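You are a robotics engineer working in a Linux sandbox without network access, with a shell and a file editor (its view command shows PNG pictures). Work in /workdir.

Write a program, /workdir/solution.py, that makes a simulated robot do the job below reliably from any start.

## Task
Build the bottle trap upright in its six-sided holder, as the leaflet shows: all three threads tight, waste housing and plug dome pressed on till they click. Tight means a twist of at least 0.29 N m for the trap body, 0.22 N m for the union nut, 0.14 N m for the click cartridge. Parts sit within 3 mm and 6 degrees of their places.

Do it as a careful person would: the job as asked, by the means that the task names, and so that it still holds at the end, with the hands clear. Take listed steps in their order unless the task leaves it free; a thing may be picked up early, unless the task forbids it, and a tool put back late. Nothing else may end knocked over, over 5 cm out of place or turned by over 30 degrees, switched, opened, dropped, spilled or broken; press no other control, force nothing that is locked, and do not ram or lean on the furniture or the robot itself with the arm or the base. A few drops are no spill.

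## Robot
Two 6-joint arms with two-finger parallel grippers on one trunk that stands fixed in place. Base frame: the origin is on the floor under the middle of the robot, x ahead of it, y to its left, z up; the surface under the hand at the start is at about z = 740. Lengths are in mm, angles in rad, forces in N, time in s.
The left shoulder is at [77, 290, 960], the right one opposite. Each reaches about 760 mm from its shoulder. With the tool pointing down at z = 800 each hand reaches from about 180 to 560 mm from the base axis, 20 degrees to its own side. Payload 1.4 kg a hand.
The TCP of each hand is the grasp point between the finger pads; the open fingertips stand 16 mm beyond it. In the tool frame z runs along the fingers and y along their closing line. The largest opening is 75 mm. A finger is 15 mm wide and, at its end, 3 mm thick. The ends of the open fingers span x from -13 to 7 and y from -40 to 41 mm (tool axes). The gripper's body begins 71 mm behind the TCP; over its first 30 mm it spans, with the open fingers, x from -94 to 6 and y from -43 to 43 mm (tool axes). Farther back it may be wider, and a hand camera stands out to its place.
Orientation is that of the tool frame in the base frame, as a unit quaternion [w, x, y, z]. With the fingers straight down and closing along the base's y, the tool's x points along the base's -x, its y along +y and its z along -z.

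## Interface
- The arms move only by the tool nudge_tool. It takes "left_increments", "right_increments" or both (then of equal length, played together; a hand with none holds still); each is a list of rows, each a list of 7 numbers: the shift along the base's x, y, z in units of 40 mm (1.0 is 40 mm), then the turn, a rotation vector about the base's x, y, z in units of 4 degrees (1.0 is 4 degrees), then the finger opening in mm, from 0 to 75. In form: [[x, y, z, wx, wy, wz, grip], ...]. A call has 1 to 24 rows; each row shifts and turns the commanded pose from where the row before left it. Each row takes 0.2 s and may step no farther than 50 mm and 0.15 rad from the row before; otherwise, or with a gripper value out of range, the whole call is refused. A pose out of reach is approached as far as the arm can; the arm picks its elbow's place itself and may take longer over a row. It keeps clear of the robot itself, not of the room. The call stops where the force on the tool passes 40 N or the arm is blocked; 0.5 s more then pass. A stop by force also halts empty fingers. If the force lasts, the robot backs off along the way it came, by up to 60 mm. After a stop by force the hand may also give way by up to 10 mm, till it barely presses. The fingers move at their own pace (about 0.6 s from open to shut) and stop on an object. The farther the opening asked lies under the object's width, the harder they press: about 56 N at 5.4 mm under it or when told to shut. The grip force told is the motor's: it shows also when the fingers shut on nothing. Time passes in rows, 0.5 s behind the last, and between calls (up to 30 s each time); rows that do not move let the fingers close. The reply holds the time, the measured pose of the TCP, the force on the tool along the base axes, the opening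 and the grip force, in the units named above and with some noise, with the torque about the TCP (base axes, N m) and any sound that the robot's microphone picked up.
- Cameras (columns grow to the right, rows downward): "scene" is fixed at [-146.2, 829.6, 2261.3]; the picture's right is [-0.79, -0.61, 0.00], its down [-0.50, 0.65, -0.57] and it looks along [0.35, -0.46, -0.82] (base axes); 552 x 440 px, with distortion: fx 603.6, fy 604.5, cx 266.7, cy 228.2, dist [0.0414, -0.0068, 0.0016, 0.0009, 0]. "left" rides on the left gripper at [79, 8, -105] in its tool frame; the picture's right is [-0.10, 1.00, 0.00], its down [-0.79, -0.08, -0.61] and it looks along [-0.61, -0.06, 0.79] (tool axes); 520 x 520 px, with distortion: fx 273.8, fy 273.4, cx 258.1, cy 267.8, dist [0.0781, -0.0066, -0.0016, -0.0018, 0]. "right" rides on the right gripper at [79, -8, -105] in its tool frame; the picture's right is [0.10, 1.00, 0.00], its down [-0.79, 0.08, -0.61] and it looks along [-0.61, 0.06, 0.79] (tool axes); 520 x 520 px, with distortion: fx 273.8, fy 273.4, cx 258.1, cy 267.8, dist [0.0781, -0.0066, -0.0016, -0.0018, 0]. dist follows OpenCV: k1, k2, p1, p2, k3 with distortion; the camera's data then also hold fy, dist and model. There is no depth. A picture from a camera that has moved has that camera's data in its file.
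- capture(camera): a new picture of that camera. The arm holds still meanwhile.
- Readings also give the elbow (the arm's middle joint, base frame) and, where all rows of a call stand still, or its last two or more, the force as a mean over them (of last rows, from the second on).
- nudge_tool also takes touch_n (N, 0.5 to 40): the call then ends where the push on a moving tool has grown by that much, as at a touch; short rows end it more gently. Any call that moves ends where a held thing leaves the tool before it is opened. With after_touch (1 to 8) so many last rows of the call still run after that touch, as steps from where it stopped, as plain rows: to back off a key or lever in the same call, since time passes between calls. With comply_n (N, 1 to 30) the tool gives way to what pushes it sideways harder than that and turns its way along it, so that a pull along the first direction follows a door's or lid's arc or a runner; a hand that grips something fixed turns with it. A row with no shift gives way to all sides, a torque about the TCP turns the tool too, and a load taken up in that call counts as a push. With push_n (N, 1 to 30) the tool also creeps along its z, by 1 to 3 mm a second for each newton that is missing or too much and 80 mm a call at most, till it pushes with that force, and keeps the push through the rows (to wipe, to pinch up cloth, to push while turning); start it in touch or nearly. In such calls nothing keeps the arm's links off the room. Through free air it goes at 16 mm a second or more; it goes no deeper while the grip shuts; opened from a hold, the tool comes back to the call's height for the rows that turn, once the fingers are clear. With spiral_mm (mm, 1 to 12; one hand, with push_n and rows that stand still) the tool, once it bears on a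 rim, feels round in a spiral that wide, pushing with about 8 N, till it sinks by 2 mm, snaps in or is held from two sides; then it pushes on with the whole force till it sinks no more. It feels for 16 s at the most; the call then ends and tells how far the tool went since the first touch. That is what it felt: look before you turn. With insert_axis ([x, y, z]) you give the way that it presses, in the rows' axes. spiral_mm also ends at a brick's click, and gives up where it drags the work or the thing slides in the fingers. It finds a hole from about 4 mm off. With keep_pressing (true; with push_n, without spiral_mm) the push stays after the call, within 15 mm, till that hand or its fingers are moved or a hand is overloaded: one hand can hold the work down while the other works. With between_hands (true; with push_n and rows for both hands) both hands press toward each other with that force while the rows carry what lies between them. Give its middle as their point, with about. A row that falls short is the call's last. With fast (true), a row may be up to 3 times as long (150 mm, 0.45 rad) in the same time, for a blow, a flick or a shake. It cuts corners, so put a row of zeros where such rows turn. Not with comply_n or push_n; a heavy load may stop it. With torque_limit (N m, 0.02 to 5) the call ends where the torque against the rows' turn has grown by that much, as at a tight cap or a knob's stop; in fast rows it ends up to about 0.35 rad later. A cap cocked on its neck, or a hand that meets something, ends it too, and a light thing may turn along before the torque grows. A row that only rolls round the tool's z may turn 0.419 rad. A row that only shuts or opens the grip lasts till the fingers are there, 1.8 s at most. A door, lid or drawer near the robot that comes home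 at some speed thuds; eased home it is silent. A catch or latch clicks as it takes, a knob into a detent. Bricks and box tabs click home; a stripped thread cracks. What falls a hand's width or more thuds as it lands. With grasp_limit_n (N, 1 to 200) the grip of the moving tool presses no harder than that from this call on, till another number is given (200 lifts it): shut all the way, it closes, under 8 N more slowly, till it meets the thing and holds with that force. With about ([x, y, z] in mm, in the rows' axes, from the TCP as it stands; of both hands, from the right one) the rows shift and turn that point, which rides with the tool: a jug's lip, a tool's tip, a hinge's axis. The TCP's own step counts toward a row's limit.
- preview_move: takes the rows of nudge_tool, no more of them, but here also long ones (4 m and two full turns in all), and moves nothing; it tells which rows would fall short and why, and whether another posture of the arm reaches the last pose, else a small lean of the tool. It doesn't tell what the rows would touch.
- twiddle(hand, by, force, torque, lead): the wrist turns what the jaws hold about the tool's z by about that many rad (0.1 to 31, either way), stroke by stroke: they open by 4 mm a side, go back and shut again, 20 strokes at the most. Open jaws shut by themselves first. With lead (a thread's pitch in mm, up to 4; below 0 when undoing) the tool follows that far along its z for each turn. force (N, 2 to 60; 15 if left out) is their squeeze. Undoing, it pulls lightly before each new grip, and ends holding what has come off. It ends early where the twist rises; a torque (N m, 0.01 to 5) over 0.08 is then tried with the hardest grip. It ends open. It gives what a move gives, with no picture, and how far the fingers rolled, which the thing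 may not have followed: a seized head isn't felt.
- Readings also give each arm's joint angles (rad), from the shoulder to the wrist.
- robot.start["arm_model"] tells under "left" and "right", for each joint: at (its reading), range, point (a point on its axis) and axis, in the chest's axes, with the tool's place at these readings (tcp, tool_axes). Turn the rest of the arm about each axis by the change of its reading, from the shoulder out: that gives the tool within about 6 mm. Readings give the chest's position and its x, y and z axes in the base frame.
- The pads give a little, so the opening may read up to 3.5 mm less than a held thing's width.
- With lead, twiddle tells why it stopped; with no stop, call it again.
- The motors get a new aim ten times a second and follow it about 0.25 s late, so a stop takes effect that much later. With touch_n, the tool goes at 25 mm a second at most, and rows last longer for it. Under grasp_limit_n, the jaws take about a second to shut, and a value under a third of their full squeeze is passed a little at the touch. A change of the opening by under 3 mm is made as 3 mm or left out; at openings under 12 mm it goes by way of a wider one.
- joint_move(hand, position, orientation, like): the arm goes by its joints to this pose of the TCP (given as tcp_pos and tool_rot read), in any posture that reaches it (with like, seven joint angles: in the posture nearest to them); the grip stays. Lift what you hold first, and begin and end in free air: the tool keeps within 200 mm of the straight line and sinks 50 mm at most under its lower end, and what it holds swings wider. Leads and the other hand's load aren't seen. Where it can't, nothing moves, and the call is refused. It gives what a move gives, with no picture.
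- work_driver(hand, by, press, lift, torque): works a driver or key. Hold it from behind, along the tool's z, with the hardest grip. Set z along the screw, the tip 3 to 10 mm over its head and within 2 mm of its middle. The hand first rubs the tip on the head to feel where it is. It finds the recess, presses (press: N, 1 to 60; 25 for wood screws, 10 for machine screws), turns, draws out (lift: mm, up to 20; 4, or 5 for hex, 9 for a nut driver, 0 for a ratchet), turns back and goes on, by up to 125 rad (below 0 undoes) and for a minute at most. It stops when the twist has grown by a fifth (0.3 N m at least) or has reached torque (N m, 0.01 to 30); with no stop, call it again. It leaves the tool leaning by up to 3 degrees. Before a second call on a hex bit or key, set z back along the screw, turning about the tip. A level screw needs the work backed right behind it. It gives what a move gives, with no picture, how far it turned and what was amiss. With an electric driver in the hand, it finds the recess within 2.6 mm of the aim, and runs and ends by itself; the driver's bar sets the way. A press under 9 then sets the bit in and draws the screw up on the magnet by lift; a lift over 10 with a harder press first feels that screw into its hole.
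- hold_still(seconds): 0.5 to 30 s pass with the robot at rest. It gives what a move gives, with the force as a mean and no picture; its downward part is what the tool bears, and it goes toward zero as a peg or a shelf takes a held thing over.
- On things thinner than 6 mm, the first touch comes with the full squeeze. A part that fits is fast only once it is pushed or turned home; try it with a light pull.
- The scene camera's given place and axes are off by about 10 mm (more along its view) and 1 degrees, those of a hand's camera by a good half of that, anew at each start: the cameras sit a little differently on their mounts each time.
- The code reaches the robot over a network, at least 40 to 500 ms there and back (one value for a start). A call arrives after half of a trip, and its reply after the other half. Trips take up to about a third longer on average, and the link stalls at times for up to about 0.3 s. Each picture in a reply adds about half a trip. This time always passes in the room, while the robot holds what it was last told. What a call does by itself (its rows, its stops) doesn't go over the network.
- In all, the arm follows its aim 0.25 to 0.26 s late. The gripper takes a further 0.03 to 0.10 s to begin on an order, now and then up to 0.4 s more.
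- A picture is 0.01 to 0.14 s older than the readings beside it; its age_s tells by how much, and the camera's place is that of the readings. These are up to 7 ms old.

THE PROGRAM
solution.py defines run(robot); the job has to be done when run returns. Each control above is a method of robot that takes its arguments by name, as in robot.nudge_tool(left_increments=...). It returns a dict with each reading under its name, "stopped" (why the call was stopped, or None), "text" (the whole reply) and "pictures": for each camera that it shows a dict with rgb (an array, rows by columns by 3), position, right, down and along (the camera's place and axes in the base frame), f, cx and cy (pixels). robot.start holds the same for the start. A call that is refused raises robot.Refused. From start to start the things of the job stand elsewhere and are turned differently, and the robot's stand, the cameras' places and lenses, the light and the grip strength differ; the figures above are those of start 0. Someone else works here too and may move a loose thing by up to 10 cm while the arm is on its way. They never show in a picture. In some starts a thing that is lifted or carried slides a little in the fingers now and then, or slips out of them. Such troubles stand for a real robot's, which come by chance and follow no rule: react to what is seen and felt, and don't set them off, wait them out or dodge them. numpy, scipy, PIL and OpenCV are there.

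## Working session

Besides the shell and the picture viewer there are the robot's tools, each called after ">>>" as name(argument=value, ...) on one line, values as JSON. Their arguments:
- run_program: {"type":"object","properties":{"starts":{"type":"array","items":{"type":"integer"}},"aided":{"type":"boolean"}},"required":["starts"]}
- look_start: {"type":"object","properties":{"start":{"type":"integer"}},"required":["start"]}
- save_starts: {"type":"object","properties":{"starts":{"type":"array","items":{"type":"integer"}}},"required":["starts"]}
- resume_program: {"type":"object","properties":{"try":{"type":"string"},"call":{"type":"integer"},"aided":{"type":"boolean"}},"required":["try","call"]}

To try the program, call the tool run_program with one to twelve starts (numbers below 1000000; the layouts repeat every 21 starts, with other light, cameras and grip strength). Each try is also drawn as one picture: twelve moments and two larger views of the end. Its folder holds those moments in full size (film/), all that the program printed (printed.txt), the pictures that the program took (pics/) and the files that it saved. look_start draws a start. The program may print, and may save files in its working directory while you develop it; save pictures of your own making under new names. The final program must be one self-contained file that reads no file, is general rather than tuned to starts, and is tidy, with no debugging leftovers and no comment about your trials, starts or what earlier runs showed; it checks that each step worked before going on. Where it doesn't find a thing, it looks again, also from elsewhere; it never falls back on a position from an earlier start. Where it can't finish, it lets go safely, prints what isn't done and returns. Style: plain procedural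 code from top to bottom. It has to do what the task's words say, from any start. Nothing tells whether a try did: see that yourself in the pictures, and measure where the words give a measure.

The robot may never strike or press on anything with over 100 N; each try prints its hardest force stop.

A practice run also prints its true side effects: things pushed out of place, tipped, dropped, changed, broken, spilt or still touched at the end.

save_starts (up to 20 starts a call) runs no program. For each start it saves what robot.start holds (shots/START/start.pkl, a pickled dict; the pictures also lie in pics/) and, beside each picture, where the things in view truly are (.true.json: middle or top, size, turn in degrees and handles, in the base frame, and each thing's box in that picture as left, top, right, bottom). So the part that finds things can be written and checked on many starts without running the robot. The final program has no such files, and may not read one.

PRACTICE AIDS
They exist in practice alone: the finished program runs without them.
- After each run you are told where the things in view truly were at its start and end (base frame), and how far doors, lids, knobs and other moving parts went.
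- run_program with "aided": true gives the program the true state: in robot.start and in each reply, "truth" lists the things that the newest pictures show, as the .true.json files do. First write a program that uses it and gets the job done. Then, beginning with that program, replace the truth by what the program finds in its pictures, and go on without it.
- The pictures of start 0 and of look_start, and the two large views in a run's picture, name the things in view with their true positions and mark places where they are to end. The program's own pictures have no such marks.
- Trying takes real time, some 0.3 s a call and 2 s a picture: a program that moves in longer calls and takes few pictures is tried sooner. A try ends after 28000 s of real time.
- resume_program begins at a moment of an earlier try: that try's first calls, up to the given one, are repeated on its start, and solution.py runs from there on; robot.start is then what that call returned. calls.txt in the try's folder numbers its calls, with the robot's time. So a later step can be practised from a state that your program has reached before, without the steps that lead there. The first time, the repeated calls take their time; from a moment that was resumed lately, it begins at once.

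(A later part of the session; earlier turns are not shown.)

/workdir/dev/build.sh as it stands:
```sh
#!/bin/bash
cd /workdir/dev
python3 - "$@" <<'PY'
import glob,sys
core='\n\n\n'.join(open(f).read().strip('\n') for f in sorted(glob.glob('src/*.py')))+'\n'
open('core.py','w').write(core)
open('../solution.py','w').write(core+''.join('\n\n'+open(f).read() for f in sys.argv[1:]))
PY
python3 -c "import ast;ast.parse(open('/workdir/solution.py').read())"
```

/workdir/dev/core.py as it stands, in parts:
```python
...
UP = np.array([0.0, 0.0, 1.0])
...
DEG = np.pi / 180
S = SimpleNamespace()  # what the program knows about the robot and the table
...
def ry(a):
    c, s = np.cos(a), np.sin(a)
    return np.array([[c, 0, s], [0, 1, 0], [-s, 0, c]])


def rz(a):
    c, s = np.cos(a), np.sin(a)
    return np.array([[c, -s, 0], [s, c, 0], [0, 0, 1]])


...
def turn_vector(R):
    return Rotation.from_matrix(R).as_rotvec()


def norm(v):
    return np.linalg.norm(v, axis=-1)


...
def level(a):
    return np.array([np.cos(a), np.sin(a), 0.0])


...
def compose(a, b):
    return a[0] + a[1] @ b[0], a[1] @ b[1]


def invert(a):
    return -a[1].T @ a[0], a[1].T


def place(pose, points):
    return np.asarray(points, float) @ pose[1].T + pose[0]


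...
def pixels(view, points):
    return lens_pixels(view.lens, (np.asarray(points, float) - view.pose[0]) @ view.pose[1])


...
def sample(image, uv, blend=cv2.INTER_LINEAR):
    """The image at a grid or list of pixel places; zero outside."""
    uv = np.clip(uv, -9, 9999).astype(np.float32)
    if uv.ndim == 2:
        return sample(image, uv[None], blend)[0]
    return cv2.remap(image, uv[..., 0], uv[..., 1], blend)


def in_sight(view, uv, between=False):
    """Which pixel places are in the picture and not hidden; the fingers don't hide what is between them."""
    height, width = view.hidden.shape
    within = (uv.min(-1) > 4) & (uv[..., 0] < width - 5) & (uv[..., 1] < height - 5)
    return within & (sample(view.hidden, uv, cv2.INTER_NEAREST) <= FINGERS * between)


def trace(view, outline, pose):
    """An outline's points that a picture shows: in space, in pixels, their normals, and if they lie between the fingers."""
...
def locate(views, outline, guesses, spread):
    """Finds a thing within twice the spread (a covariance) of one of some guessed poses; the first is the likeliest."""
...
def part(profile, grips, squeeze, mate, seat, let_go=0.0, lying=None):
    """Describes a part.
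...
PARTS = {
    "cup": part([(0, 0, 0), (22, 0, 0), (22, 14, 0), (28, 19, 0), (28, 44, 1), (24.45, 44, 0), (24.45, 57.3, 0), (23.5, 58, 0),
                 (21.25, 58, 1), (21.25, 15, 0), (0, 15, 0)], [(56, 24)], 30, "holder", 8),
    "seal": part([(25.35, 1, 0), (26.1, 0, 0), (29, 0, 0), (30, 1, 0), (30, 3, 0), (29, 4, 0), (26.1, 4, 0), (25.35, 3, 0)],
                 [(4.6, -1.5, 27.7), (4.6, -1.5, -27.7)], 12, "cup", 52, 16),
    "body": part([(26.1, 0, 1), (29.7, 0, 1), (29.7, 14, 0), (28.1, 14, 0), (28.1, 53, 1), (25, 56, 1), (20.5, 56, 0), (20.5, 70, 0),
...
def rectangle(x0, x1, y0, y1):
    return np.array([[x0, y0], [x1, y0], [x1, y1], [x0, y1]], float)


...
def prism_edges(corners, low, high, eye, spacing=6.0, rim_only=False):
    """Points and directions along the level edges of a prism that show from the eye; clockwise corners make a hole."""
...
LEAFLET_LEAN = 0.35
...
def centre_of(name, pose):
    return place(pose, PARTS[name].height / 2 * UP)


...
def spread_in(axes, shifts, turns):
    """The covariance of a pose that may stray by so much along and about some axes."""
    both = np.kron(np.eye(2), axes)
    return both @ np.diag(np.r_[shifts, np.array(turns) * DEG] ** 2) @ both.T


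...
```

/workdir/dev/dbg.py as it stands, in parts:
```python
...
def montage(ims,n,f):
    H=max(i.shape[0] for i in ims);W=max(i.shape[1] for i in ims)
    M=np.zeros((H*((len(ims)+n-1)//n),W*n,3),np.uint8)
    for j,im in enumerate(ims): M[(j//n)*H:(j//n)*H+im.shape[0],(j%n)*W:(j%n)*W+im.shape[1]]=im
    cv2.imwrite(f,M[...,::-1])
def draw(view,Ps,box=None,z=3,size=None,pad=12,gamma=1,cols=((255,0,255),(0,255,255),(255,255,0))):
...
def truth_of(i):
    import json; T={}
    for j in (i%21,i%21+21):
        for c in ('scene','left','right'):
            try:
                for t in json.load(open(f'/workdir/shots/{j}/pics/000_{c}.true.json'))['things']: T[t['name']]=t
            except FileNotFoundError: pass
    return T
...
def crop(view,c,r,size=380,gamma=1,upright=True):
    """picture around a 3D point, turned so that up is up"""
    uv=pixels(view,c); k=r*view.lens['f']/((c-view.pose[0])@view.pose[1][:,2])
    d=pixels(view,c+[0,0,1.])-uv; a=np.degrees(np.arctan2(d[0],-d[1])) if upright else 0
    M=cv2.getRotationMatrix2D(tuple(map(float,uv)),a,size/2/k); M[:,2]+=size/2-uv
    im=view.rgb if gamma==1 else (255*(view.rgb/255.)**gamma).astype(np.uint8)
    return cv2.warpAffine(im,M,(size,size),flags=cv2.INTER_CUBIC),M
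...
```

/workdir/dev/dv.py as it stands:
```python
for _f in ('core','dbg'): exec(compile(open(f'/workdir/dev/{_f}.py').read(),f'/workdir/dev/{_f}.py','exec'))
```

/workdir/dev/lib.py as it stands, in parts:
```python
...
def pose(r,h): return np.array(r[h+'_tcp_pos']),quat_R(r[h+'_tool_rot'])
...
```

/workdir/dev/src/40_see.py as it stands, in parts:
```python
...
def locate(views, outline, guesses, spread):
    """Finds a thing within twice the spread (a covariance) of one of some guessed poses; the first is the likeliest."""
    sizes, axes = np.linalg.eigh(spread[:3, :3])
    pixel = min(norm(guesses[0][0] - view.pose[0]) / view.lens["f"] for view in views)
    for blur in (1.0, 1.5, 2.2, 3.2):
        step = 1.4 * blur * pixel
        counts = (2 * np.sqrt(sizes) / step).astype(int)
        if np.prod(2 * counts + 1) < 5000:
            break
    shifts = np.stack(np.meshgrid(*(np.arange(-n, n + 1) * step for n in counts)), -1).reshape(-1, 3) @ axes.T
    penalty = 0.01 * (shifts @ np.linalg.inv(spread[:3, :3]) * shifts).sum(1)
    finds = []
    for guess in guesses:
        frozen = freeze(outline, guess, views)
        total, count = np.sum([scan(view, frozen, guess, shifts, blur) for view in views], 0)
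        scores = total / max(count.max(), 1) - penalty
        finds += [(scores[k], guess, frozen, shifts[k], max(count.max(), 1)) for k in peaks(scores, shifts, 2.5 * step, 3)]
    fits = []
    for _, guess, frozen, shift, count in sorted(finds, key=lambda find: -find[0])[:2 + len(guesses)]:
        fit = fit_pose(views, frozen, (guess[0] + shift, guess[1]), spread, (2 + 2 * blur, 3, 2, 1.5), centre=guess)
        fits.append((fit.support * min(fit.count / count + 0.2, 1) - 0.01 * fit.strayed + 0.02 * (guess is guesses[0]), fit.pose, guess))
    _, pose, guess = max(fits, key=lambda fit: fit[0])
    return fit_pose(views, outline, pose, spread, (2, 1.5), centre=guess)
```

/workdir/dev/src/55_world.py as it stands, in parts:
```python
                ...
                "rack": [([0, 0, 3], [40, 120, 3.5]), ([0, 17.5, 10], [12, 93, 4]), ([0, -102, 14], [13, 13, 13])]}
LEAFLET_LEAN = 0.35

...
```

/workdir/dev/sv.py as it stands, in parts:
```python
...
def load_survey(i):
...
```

View /workdir/dev/a.png

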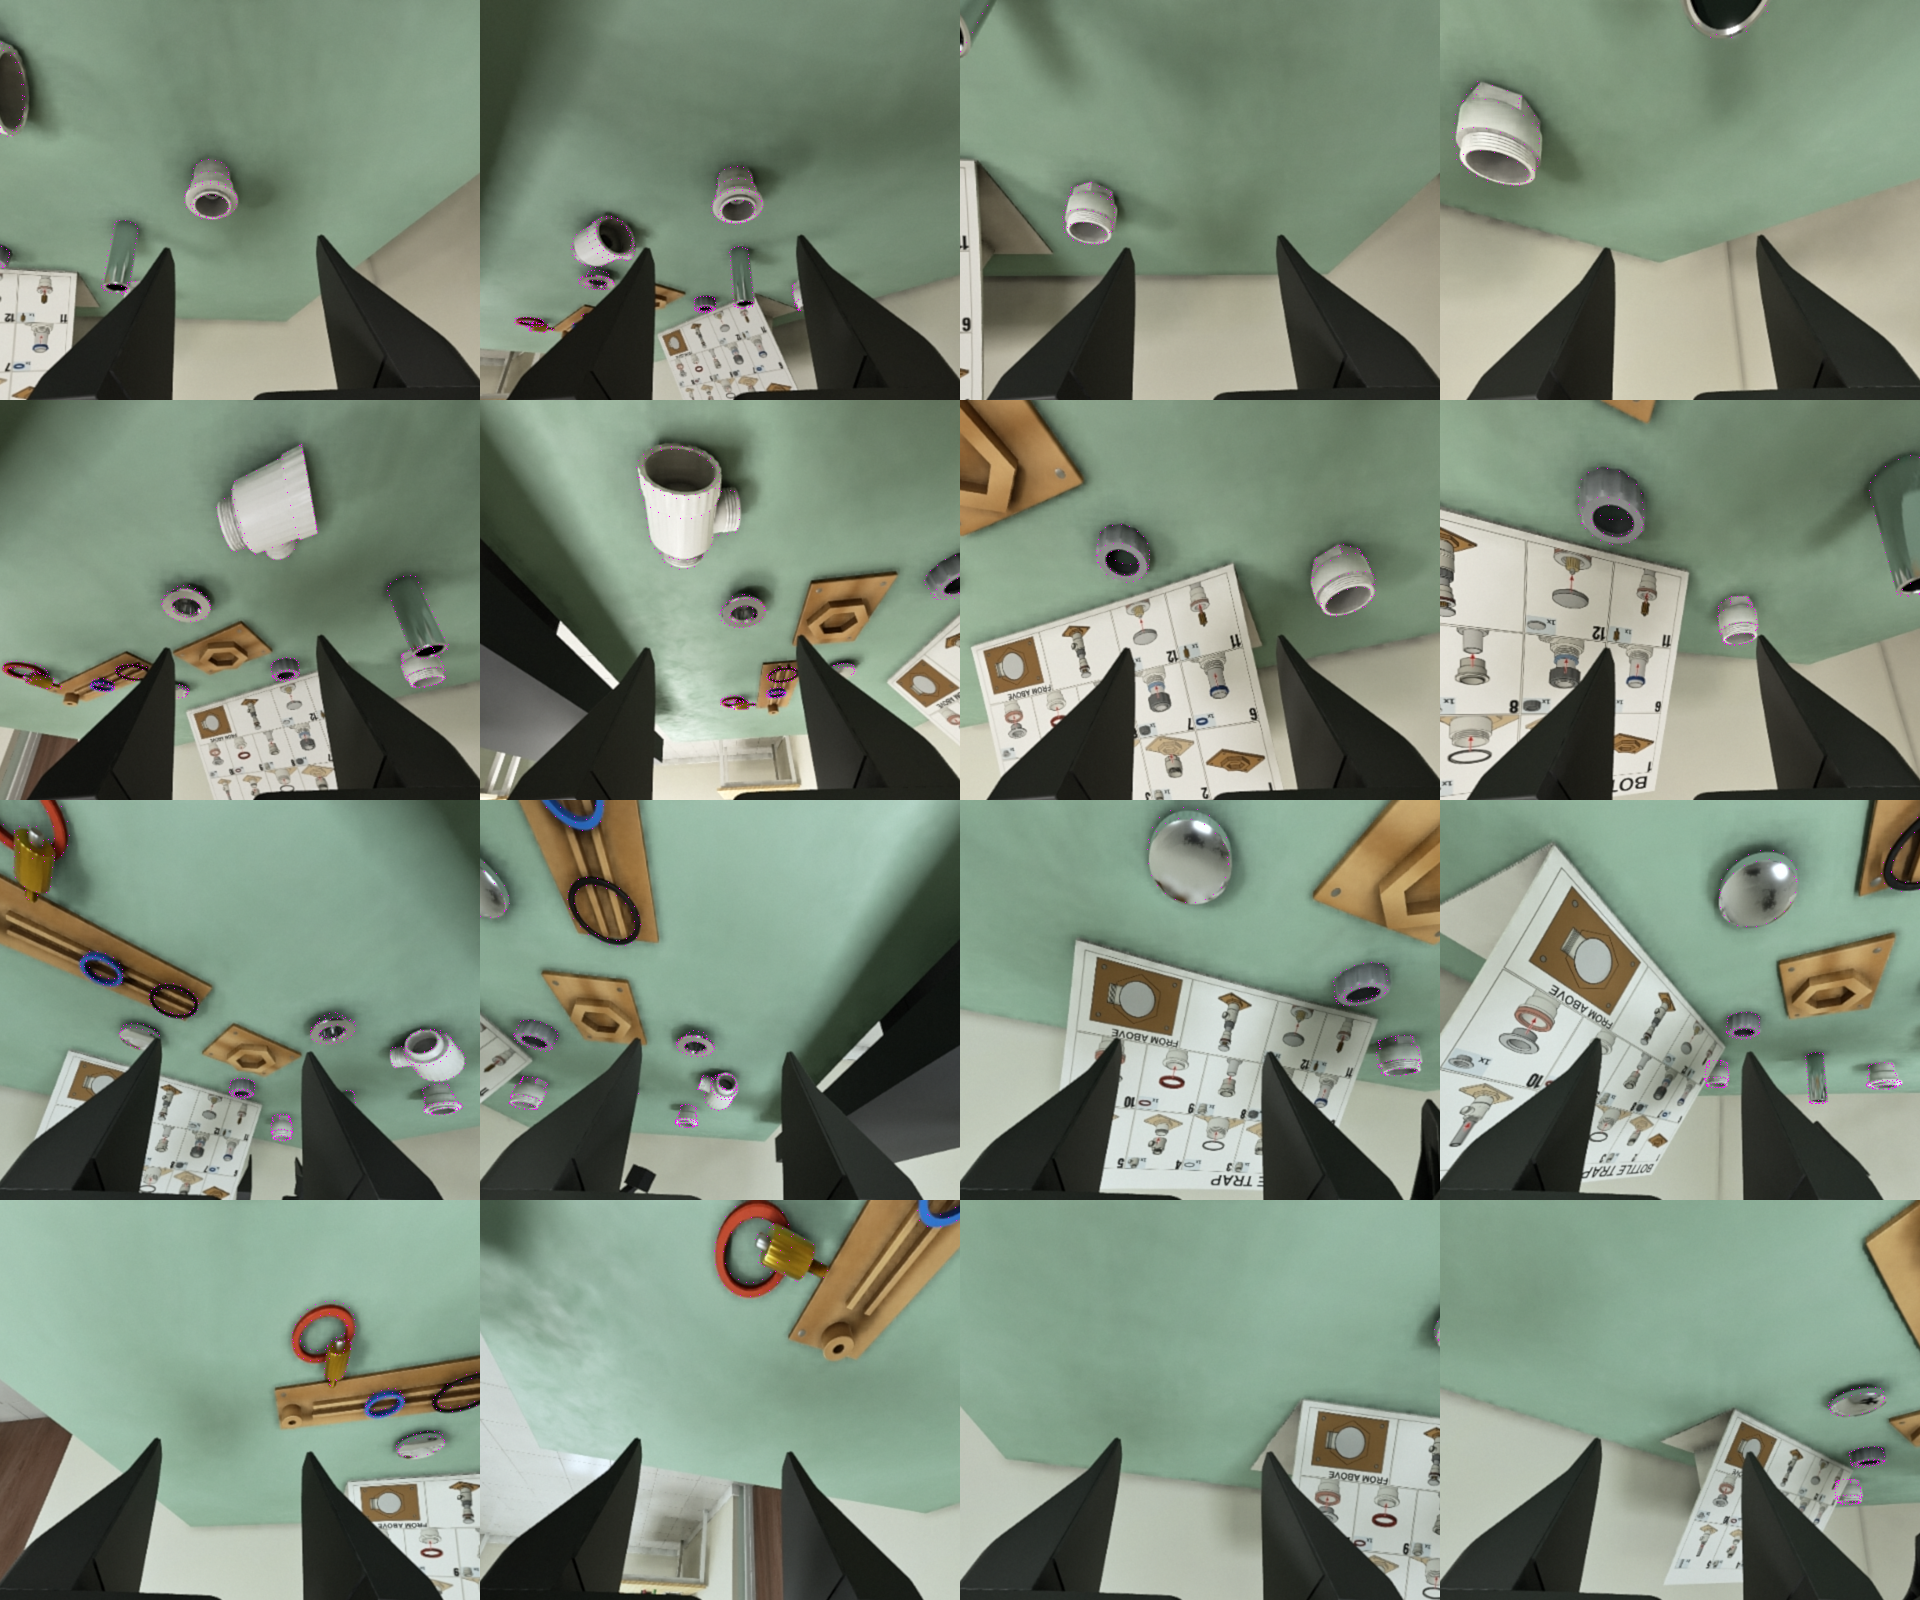

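```bash
cd /workdir/dev; cat > t1.py <<'EOF'
exec(open('sv.py').read().split("if __name__")[0])
ims=[]
for i in range(21):
    views,TP,T=load_survey(i)
    c=centre_of('cartridge',TP['cartridge']); near=sorted((norm(centre_of(n,p)-c),n) for n,p in TP.items() if n!='cartridge')[0]
    print(i,T['cartridge']['centre'],T['cartridge']['tilt'],T['cartridge']['yaw'],'%.0f %s'%near,len(TP))
    if i in (3,7,9,12):
        vs=sorted((v for v in views if v.hand and in_sight(v,pixels(v,[c]))[0]),key=lambda v:norm(v.pose[0]-c))[:4]
        ims+=[crop(v,c,75,380)[0] for v in vs]
montage(ims,4,'a.png')
EOF
python3 t1.py
```

```text
0 [747.0, -283.0, 751.0] 90 42.0 121 strainer 11
1 [644.0, -232.0, 751.0] 90 151.0 175 washer 11
2 [545.0, -31.0, 751.0] 90 -23.0 92 seal 11
3 [501.0, -279.0, 759.0] 90 -12.0 124 nut 11
4 [638.0, -213.0, 751.0] 90 82.0 133 dome 11
5 [352.0, -328.0, 751.0] 90 168.0 90 body 11
6 [552.0, -179.0, 751.0] 90 142.0 95 seal 11
7 [517.0, -238.0, 753.0] 74 35.0 74 washer 11
8 [341.0, -212.0, 751.0] 90 105.0 121 nut 11
9 [509.0, 31.0, 759.0] 90 168.0 101 seal 11
10 [674.0, -302.0, 751.0] 90 10.0 262 washer 11
11 [342.0, -73.0, 751.0] 90 173.0 120 seal 11
12 [389.0, -304.0, 759.0] 90 -93.0 32 gasket 11
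13 [314.0, -336.0, 751.0] 90 84.0 141 strainer 11
14 [435.0, -354.0, 751.0] 90 -174.0 206 dome 11
15 [584.0, 21.0, 751.0] 90 -152.0 148 seal 11
16 [434.0, -478.0, 751.0] 90 21.0 108 dome 11
17 [573.0, -223.0, 751.0] 90 -142.0 106 washer 11
18 [636.0, -319.0, 751.0] 90 142.0 99 dome 11
19 [410.0, 5.0, 751.0] 90 -144.0 91 seal 11
20 [314.0, -132.0, 751.0] 90 -143.0 84 cup 11
```

View /workdir/dev/a.png

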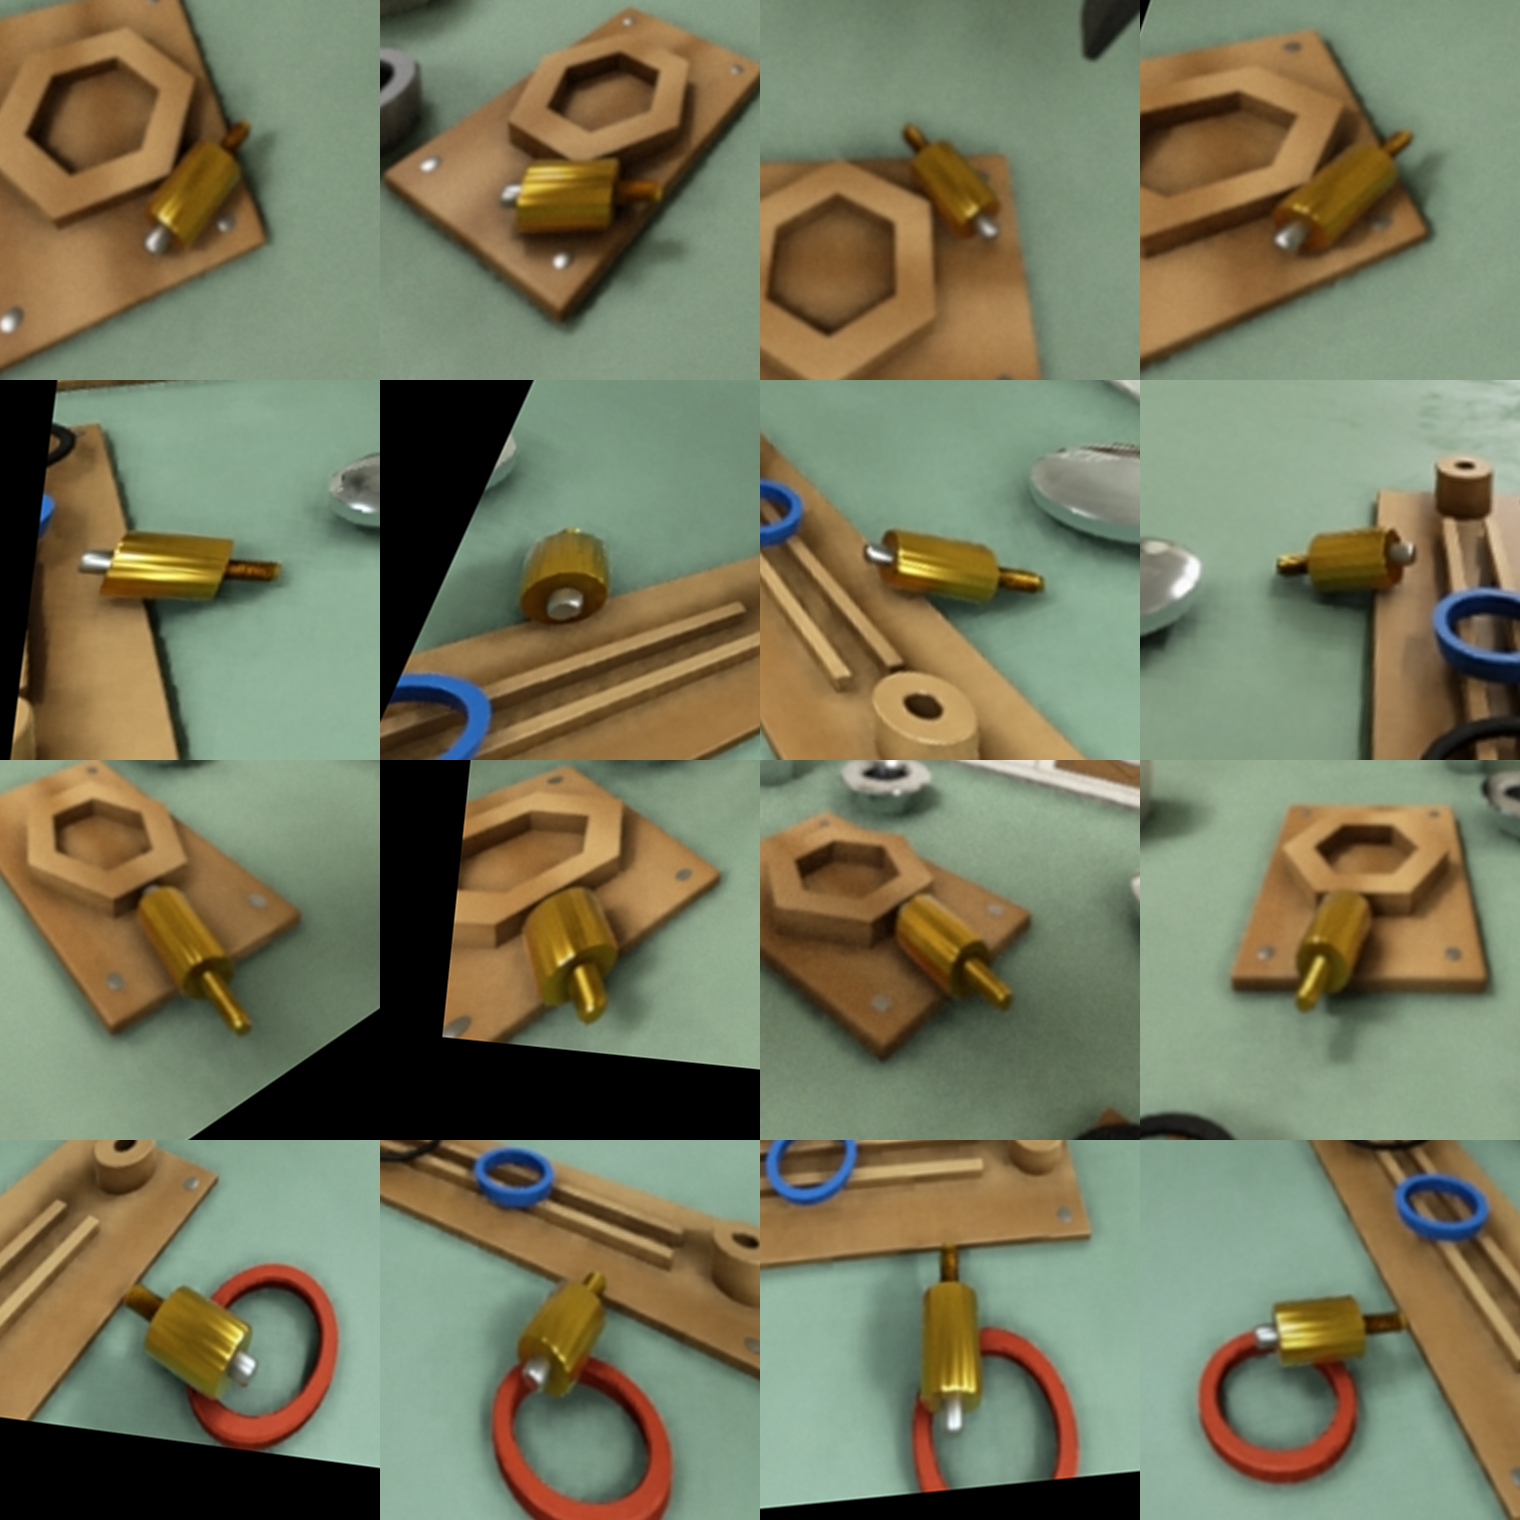

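```bash
cd /workdir/dev
cat > t2.py <<'EOF'
exec(open('sv.py').read().split("if __name__")[0])
D={}
for i in range(21):
    views,TP,T=load_survey(i)
    for v in views:
        if not v.hand: continue
        g=place(S.fixed['holder'],np.array([[x,y,0] for x in range(-260,140,20) for y in range(-480,480,20)]))
        uv=pixels(v,g); ok=in_sight(v,uv)&((g-v.pose[0])@v.pose[1][:,2]>20)
        if ok.sum()<20: continue
        lg=np.log(cv2.GaussianBlur(v.rgb.astype(np.float32),(0,0),1)+6)
        tab=np.median(sample(lg,uv[ok]),0)
        def feat(P):
            uv=pixels(v,P); ok=in_sight(v,uv)&((P-v.pose[0])@v.pose[1][:,2]>20)&(norm(P-v.pose[0])<450)
            if not ok.any(): return np.zeros((0,3))
            c=sample(lg,uv[ok])-tab; return np.c_[c.mean(1),c[:,0]-c[:,1],c[:,1]-c[:,2]]
        D.setdefault('table',[]).append(feat(g[::7])); D.setdefault('tabrgb',[]).append([[tab.mean(),tab[0]-tab[1],tab[1]-tab[2]]])
        D.setdefault('wood',[]).append(feat(place(S.fixed['rack'],[[x,y,6] for x in (-34,34) for y in range(-90,100,20)])))
        for n,p in TP.items():
            r,z={'seal':(27.7,2),'washer':(18.5,4),'gasket':(25.5,4),'cartridge':(3,29),'tube':(8,50),'body':(15,30)}.get(n,(PARTS[n].radius*.7,PARTS[n].height*.6))
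            D.setdefault(n,[]).append(feat(place(p,[r*level(a)+z*UP for a in np.arange(8)*.785])))
        D.setdefault('hole',[]).append(feat(place(TP['tube'],[7*level(a)+100*UP for a in np.arange(4)*1.57])))
for n,c in D.items():
    c=np.vstack(c); print('%-10s'%n,*[np.percentile(c[:,k],[3,20,50,80,97]) for k in range(3)])
EOF
python3 t2.py
```

```text
table      [-1.03 -0.26 -0.03  0.07  0.19] [-0.08 -0.04 -0.02  0.12  0.46] [-0.11 -0.02  0.    0.04  0.42]
tabrgb     [4.73 4.84 4.93 5.03 5.14] [-0.18 -0.15 -0.11 -0.08 -0.03] [0.1  0.14 0.18 0.21 0.26]
wood       [-1.45 -0.5  -0.29 -0.14  0.02] [-0.11  0.35  0.4   0.45  0.47] [-0.53  0.25  0.32  0.39  0.45]
cup        [-0.9  -0.33  0.11  0.32  0.47] [0.05 0.1  0.13 0.15 0.17] [-0.15 -0.12 -0.09 -0.05  0.02]
seal       [-2.08 -1.76 -1.51 -1.26 -0.51] [0.08 0.19 0.29 0.39 0.47] [-0.09  0.    0.12  0.26  0.41]
tube       [-0.56 -0.37 -0.21 -0.07  0.05] [-0.12 -0.08 -0.06 -0.01  0.29] [-0.08 -0.03 -0.01  0.02  0.25]
washer     [-1.64 -1.21 -0.79 -0.43 -0.25] [-0.68 -0.54 -0.4  -0.19  0.38] [-0.87 -0.77 -0.68 -0.55  0.16]
gasket     [-1.6  -1.1  -0.78 -0.6  -0.4 ] [0.29 1.02 1.12 1.2  1.35] [0.07 0.24 0.29 0.35 0.44]
strainer   [-1.13 -0.48 -0.12  0.11  0.29] [-0.03  0.08  0.12  0.15  0.17] [-0.15 -0.09 -0.06 -0.03  0.02]
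body       [-0.95  0.11  0.33  0.46  0.56] [0.06 0.11 0.13 0.15 0.17] [-0.15 -0.13 -0.1  -0.07 -0.01]
nut        [-2.25 -1.39 -0.33 -0.05  0.08] [-0.02  0.05  0.09  0.11  0.14] [-0.17 -0.15 -0.13 -0.09  0.01]
housing    [-0.88 -0.31  0.11  0.31  0.46] [0.05 0.1  0.13 0.16 0.18] [-0.14 -0.11 -0.09 -0.05  0.02]
cartridge  [-1.42 -0.93 -0.73 -0.36  0.19] [0.2  0.32 0.41 0.45 0.52] [0.46 0.89 1.26 1.39 1.54]
dome       [-0.39 -0.19  0.02  0.15  0.36] [0.03 0.1  0.13 0.15 0.17] [-0.14 -0.08 -0.06 -0.04 -0.02]
hole       [-3.01 -2.71 -1.87 -0.59 -0.02] [-0.16  0.06  0.11  0.15  0.19] [-0.23 -0.16 -0.08 -0.03  0.07]
```

```bash
cd /workdir/dev; cat > t3.py <<'EOF'
exec(open('sv.py').read().split("if __name__")[0])
def leaflet_outline(eye):
    corners = rectangle(0, 265, -210, 210)
    points, tangents = prism_edges(corners, 0, 0, np.array([132, 0, 1e4]), 12, True)
    R = ry(LEAFLET_LEAN - np.pi / 2)
    return points @ R.T, tangents @ R.T
ims=[]
for i in range(21):
    views,TP,T=load_survey(i); t=time.time()
    P=S.fixed['leaflet']; g=np.array([place(P,[20,y,50]) for y in range(-300,301,50)])
    vs=sorted((v for v in views if v.hand),key=lambda v:-(in_sight(v,pixels(v,g))&((g-v.pose[0])@v.pose[1][:,2]>20)).sum())[:8]
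    f=locate(vs,leaflet_outline,[(place(P,[10,0,0]),P[1]@rz(a*DEG)) for a in (0,-3,3,-6,6,-9,9,-12,12)],spread_in(P[1],[25,65,3],[0.1,1,3]))
    r=compose(invert(S.fixed['holder']),f.pose); lt=truth_of(i); lt=[v for k,v in lt.items() if 'leaf' in k]
    print(i,'%.2f %.2f %d'%(f.support,f.least,f.count),r[0],turn_vector(r[1])/DEG,'%.1fs'%(time.time()-t),lt and (lt[0]['centre'],lt[0]['yaw']))
    if i%2==0: ims.append(cv2.resize(draw(vs[0],trace(vs[0],leaflet_outline,f.pose)[0],[0,0,520,520],1),(400,400)))
montage(ims,4,'a.png')
EOF
python3 t3.py
```

```text
0 0.45 0.34 597 [189.98  65.16   2.55] [-0.02  1.29 -1.66] 3.4s []
1 0.38 0.19 643 [156.55  69.56  -2.92] [-0.01  0.16  4.92] 3.1s []
2 0.34 0.14 779 [160.05 -37.39  -5.29] [-0.1   1.49 -3.55] 3.3s []
3 0.49 0.37 674 [187.37  32.7    4.42] [-0.2  -1.39  8.86] 3.0s ([751.0, -384.0, 873.0], -126.0)
4 0.52 0.48 680 [194.22 -47.47   5.03] [-0.01  0.69 -0.67] 3.2s []
5 0.43 0.36 645 [210.35  40.67  -3.65] [  0.05  -0.28 -12.15] 2.9s []
6 0.60 0.55 623 [180.25  11.72   4.59] [-0.02 -0.3  -2.5 ] 3.4s []
7 0.52 0.43 624 [177.32  -8.58   5.63] [-0.02 -0.25 -9.19] 3.5s []
8 0.52 0.37 634 [186.08  14.81   4.72] [-0.02  0.38 -6.42] 2.8s []
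9 0.42 0.32 687 [177.47  67.55   4.26] [-0.11 -0.85  8.06] 3.5s []
10 0.54 0.41 658 [174.09   9.67   4.22] [-0.04 -0.72 -2.7 ] 3.2s []
11 0.55 0.31 667 [197.6    2.56   4.02] [-0.07 -1.1  10.46] 3.3s []
12 0.48 0.34 683 [177.33 -33.34   5.36] [-0.02 -0.51  0.68] 3.7s []
13 0.44 0.37 711 [150.97  89.04   4.62] [-0.12 -0.93 14.4 ] 3.7s []
14 0.57 0.38 589 [187.73 -38.2    5.08] [-0.05 -0.35  8.  ] 3.2s []
15 0.36 0.18 702 [187.09 121.08  -2.64] [-0.04  0.22 -9.57] 3.5s []
16 0.54 0.43 646 [176.48 123.09   4.14] [-0.05  0.53  5.35] 3.2s []
17 0.49 0.36 573 [170.55 -35.05   3.36] [ -0.03   0.12 -16.21] 3.3s []
18 0.40 0.20 714 [154.43  89.36   6.06] [-0.04 -0.02 -1.6 ] 3.2s []
19 0.48 0.34 711 [192.54  -8.51   5.55] [-0.03  0.54 -4.5 ] 3.3s []
20 0.53 0.33 745 [197.95 -22.99   3.69] [-0.06  0.01  8.21] 3.0s []
```

View /workdir/dev/a.png

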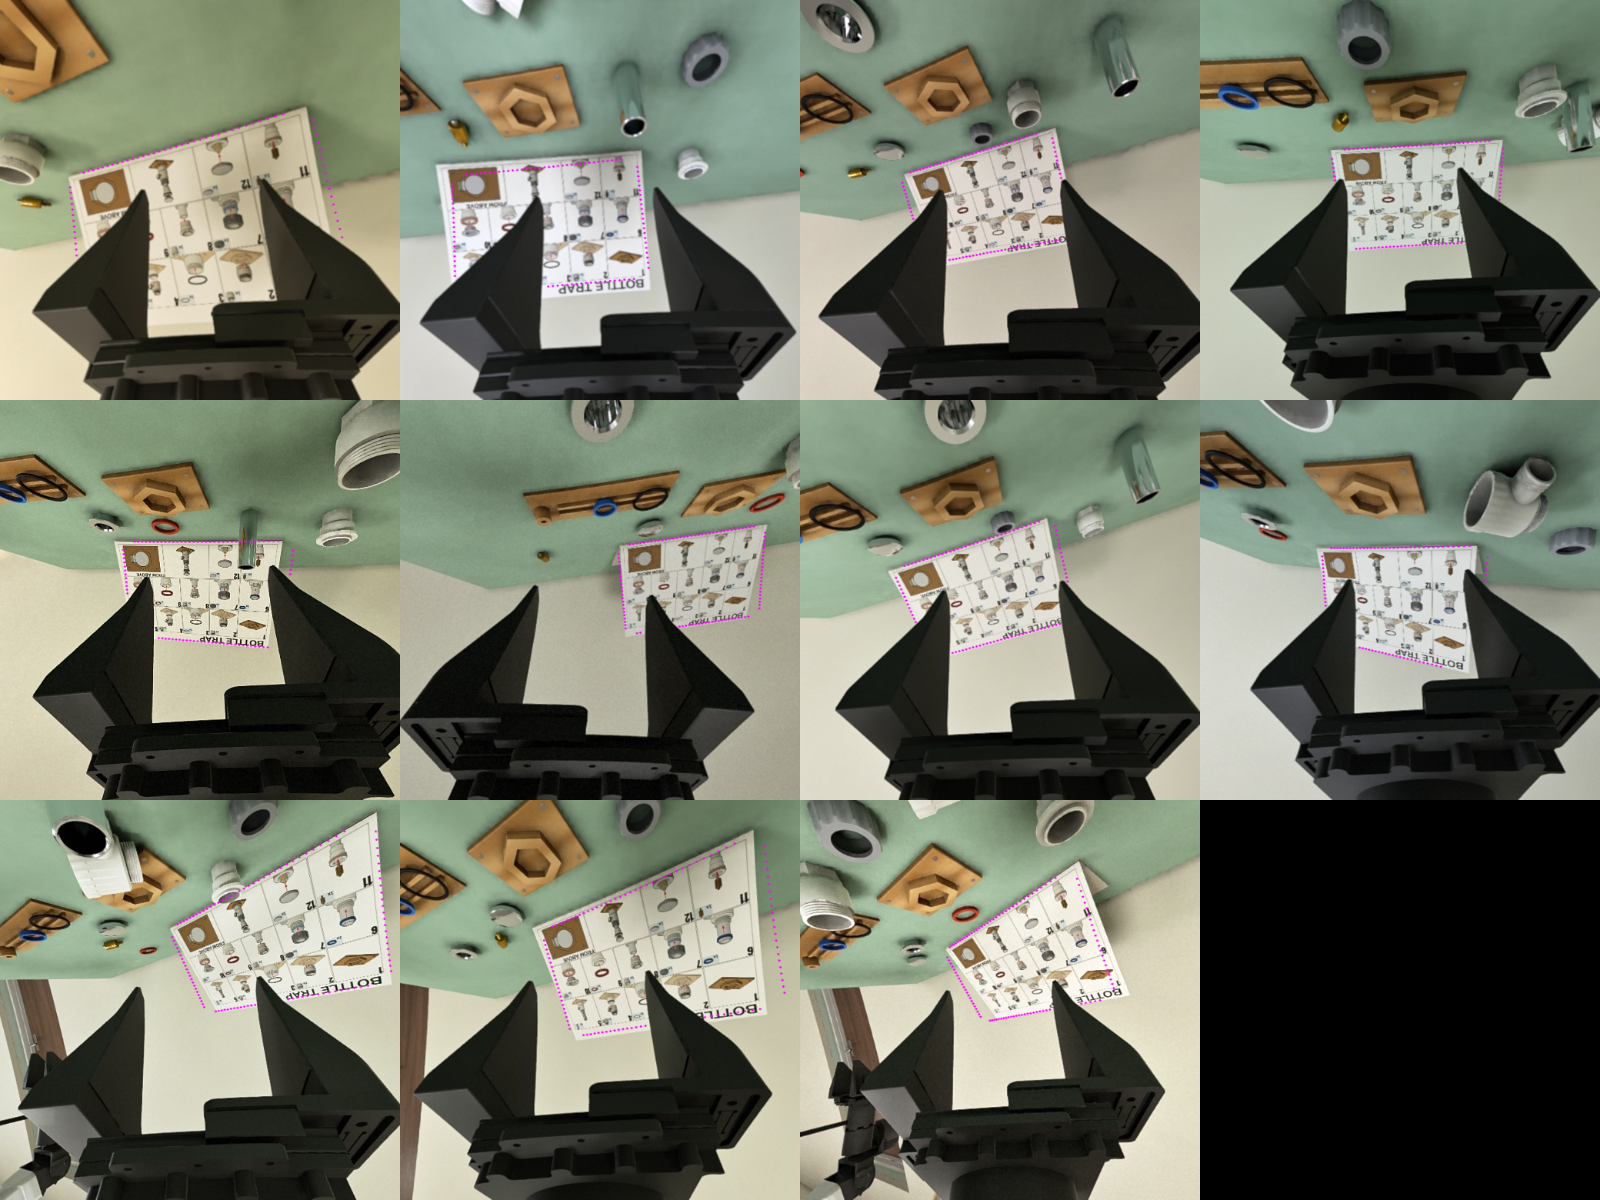

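```bash
cd /workdir/dev; cat > src/66_find.py <<'EOF'
# How each paint differs from the table's, as logarithms of red over green and of green over blue.
PAINTS = {"table": (0, 0), "plain": (0.13, -0.09), "wood": (0.4, 0.32), "red": (1.1, 0.29), "blue": (-0.4, -0.68), "brass": (0.41, 1.26)}
PAINT_OF = {"seal": "black", "tube": "black", "washer": "blue", "gasket": "red", "cartridge": "brass"}


def shows(view, points):
    """Which points of space are in a picture's free part."""
    return in_sight(view, pixels(view, points)) & ((points - view.pose[0]) @ view.pose[1][:, 2] > 20)


def table_grid(cell):
    x, y = np.meshgrid(np.arange(-360, 381, cell), np.arange(-600, 601, cell), indexing="ij")
    return place(S.fixed["holder"], np.dstack([x, y, 0 * x]))


def paint(view, name):
    """Where a picture shows one of the paints, or black."""
    if not hasattr(view, "paints"):
        logs = np.log(cv2.GaussianBlur(view.rgb.astype(np.float32), (0, 0), 1) + 6)
        spots = table_grid(15)[6:-14, 6:-6].reshape(-1, 3)
        spots = spots[shows(view, spots)]
        logs -= np.median(sample(logs, pixels(view, spots)) if len(spots) > 20 else logs[:200].reshape(-1, 3), 0)
        view.paints = cdist((logs[..., :2] - logs[..., 1:]).reshape(-1, 2), list(PAINTS.values())).argmin(1).reshape(view.hidden.shape)
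        view.black = logs.mean(2) < -1.15
    return np.float32(view.black if name == "black" else view.paints == list(PAINTS).index(name))


def leaflet_outline(eye):
    """The leaflet's lower edge and the lower ends of its sides."""
    slope = ry(LEAFLET_LEAN)[:, 2]
    foot = [([0, y, 0], [0, 1, 0]) for y in np.linspace(-LEAFLET_HALF, LEAFLET_HALF, 30)]
    sides = [(up * slope + [0, y, 0], slope) for y in (-LEAFLET_HALF, LEAFLET_HALF) for up in np.arange(4, 70, 4)]
    return [np.array(column, float) for column in zip(*foot, *sides)]


def find_leaflet(views):
    """Finds the leaflet by where it covers the table."""
    start = S.fixed["leaflet"]
    line = place(start, [[20, y, 20] for y in range(-300, 301, 50)])
    views = sorted(views, key=lambda view: -shows(view, line).sum())[:10]
    masks = [SimpleNamespace(**{**vars(view), "edges": {}, "planes": cv2.GaussianBlur(np.dstack([40 * paint(view, "table")] * 3), (0, 0), 1.2)})
             for view in views]
    guesses = [(start[0], start[1] @ rz(a * DEG)) for a in (0, -3, 3, -6, 6, -9, 9, -12, 12, -15, 15)]
    fit = locate(masks, leaflet_outline, guesses, spread_in(start[1], [30, 70, 0.5], [0.1, 0.1, 3]))
    S.fixed["leaflet"] = fit.pose
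    return fit
EOF
sed -i 's/^LEAFLET_LEAN = 0.35/LEAFLET_LEAN, LEAFLET_HALF = 0.35, 210.0/' src/55_world.py
sed -i 's/\[:2 + len(guesses)\]:/[:min(2 + len(guesses), 8)]:/' src/40_see.py; ./build.sh
cat > t3.py <<'EOF'
exec(open('sv.py').read().split("if __name__")[0])
ims=[]
for i in range(21):
    views,TP,T=load_survey(i); t=time.time(); views=[v for v in views if v.hand]
    f=find_leaflet(views)
    r=compose(invert(S.fixed['holder']),f.pose)
    print(i,'%.2f %.2f %d'%(f.support,f.least,f.count),r[0],turn_vector(r[1])/DEG,'%.1fs'%(time.time()-t))
    line=place(f.pose,[[20,y,20] for y in range(-250,251,50)]); v=max(views,key=lambda v:shows(v,line).sum()-norm(v.pose[0]-line[5])/1000)
    if i%2==0: ims.append(cv2.resize(draw(v,[trace(v,leaflet_outline,f.pose)[0],place(f.pose,[297*ry(LEAFLET_LEAN)[:,2]+[0,y,0] for y in range(-210,211,20)])],[0,0,520,520],1),(400,400)))
ims.append(cv2.resize(np.uint8(np.dstack([paint(v,k)*255 for k in ('plain','table','wood')])),(400,400)))
montage(ims,4,'a.png')
EOF
python3 t3.py
```

```text
0 0.45 0.02 621 [191.31  62.73  -0.69] [-0.03  0.01 -1.6 ] 3.9s
1 0.52 0.45 579 [140.19  67.02   0.3 ] [-0.01  0.    5.43] 4.0s
2 0.57 0.40 610 [119.55 -30.57   0.15] [-0.02  0.01 -5.77] 3.8s
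3 0.55 0.44 639 [189.22  44.73  -0.21] [-0.06 -0.    9.18] 4.0s
4 0.61 0.43 593 [198.9  -35.97  -0.2 ] [-0.03  0.   -0.89] 4.0s
5 0.43 0.04 587 [196.21  42.93   0.09] [ -0.02   0.   -12.9 ] 3.3s
6 0.62 0.46 624 [184.48  10.49  -0.19] [-0.05  0.01 -2.99] 4.0s
7 0.53 0.17 614 [179.62 -22.6    0.29] [-0.02  0.01 -9.28] 3.9s
8 0.61 0.22 602 [188.5   -9.76  -0.42] [-0.03  0.01 -6.63] 3.3s
9 0.45 0.29 601 [178.34  85.83  -0.32] [-0.02  0.    8.3 ] 4.0s
10 0.58 0.28 594 [177.02  16.83   0.03] [-0.04  0.01 -2.97] 3.6s
11 0.69 0.55 600 [203.8  -21.77  -0.28] [-0.02  0.   10.68] 3.7s
12 0.52 0.32 636 [181.69 -46.01   0.22] [0.02 0.   1.08] 4.2s
13 0.56 0.23 616 [156.45  87.71  -0.32] [-0.01  0.01 14.88] 4.0s
14 0.60 0.49 576 [193.66 -60.05   0.06] [-0.02  0.    8.13] 3.6s
15 0.41 0.02 631 [174.06 121.14  -0.42] [-0.03  0.01 -8.47] 4.0s
16 0.50 0.01 582 [179.6  121.57  -0.49] [-0.04  0.    5.46] 3.7s
17 0.61 0.36 604 [172.67 -34.52   0.04] [ -0.06   0.01 -16.52] 3.9s
18 0.44 0.04 600 [144.11  77.39  -0.43] [-0.    0.   -3.37] 3.6s
19 0.57 0.23 598 [198.88  -1.69  -0.02] [-0.02  0.01 -4.39] 3.6s
20 0.59 0.29 622 [198.8  -14.03  -0.7 ] [-0.01  0.    8.39] 3.8s
```

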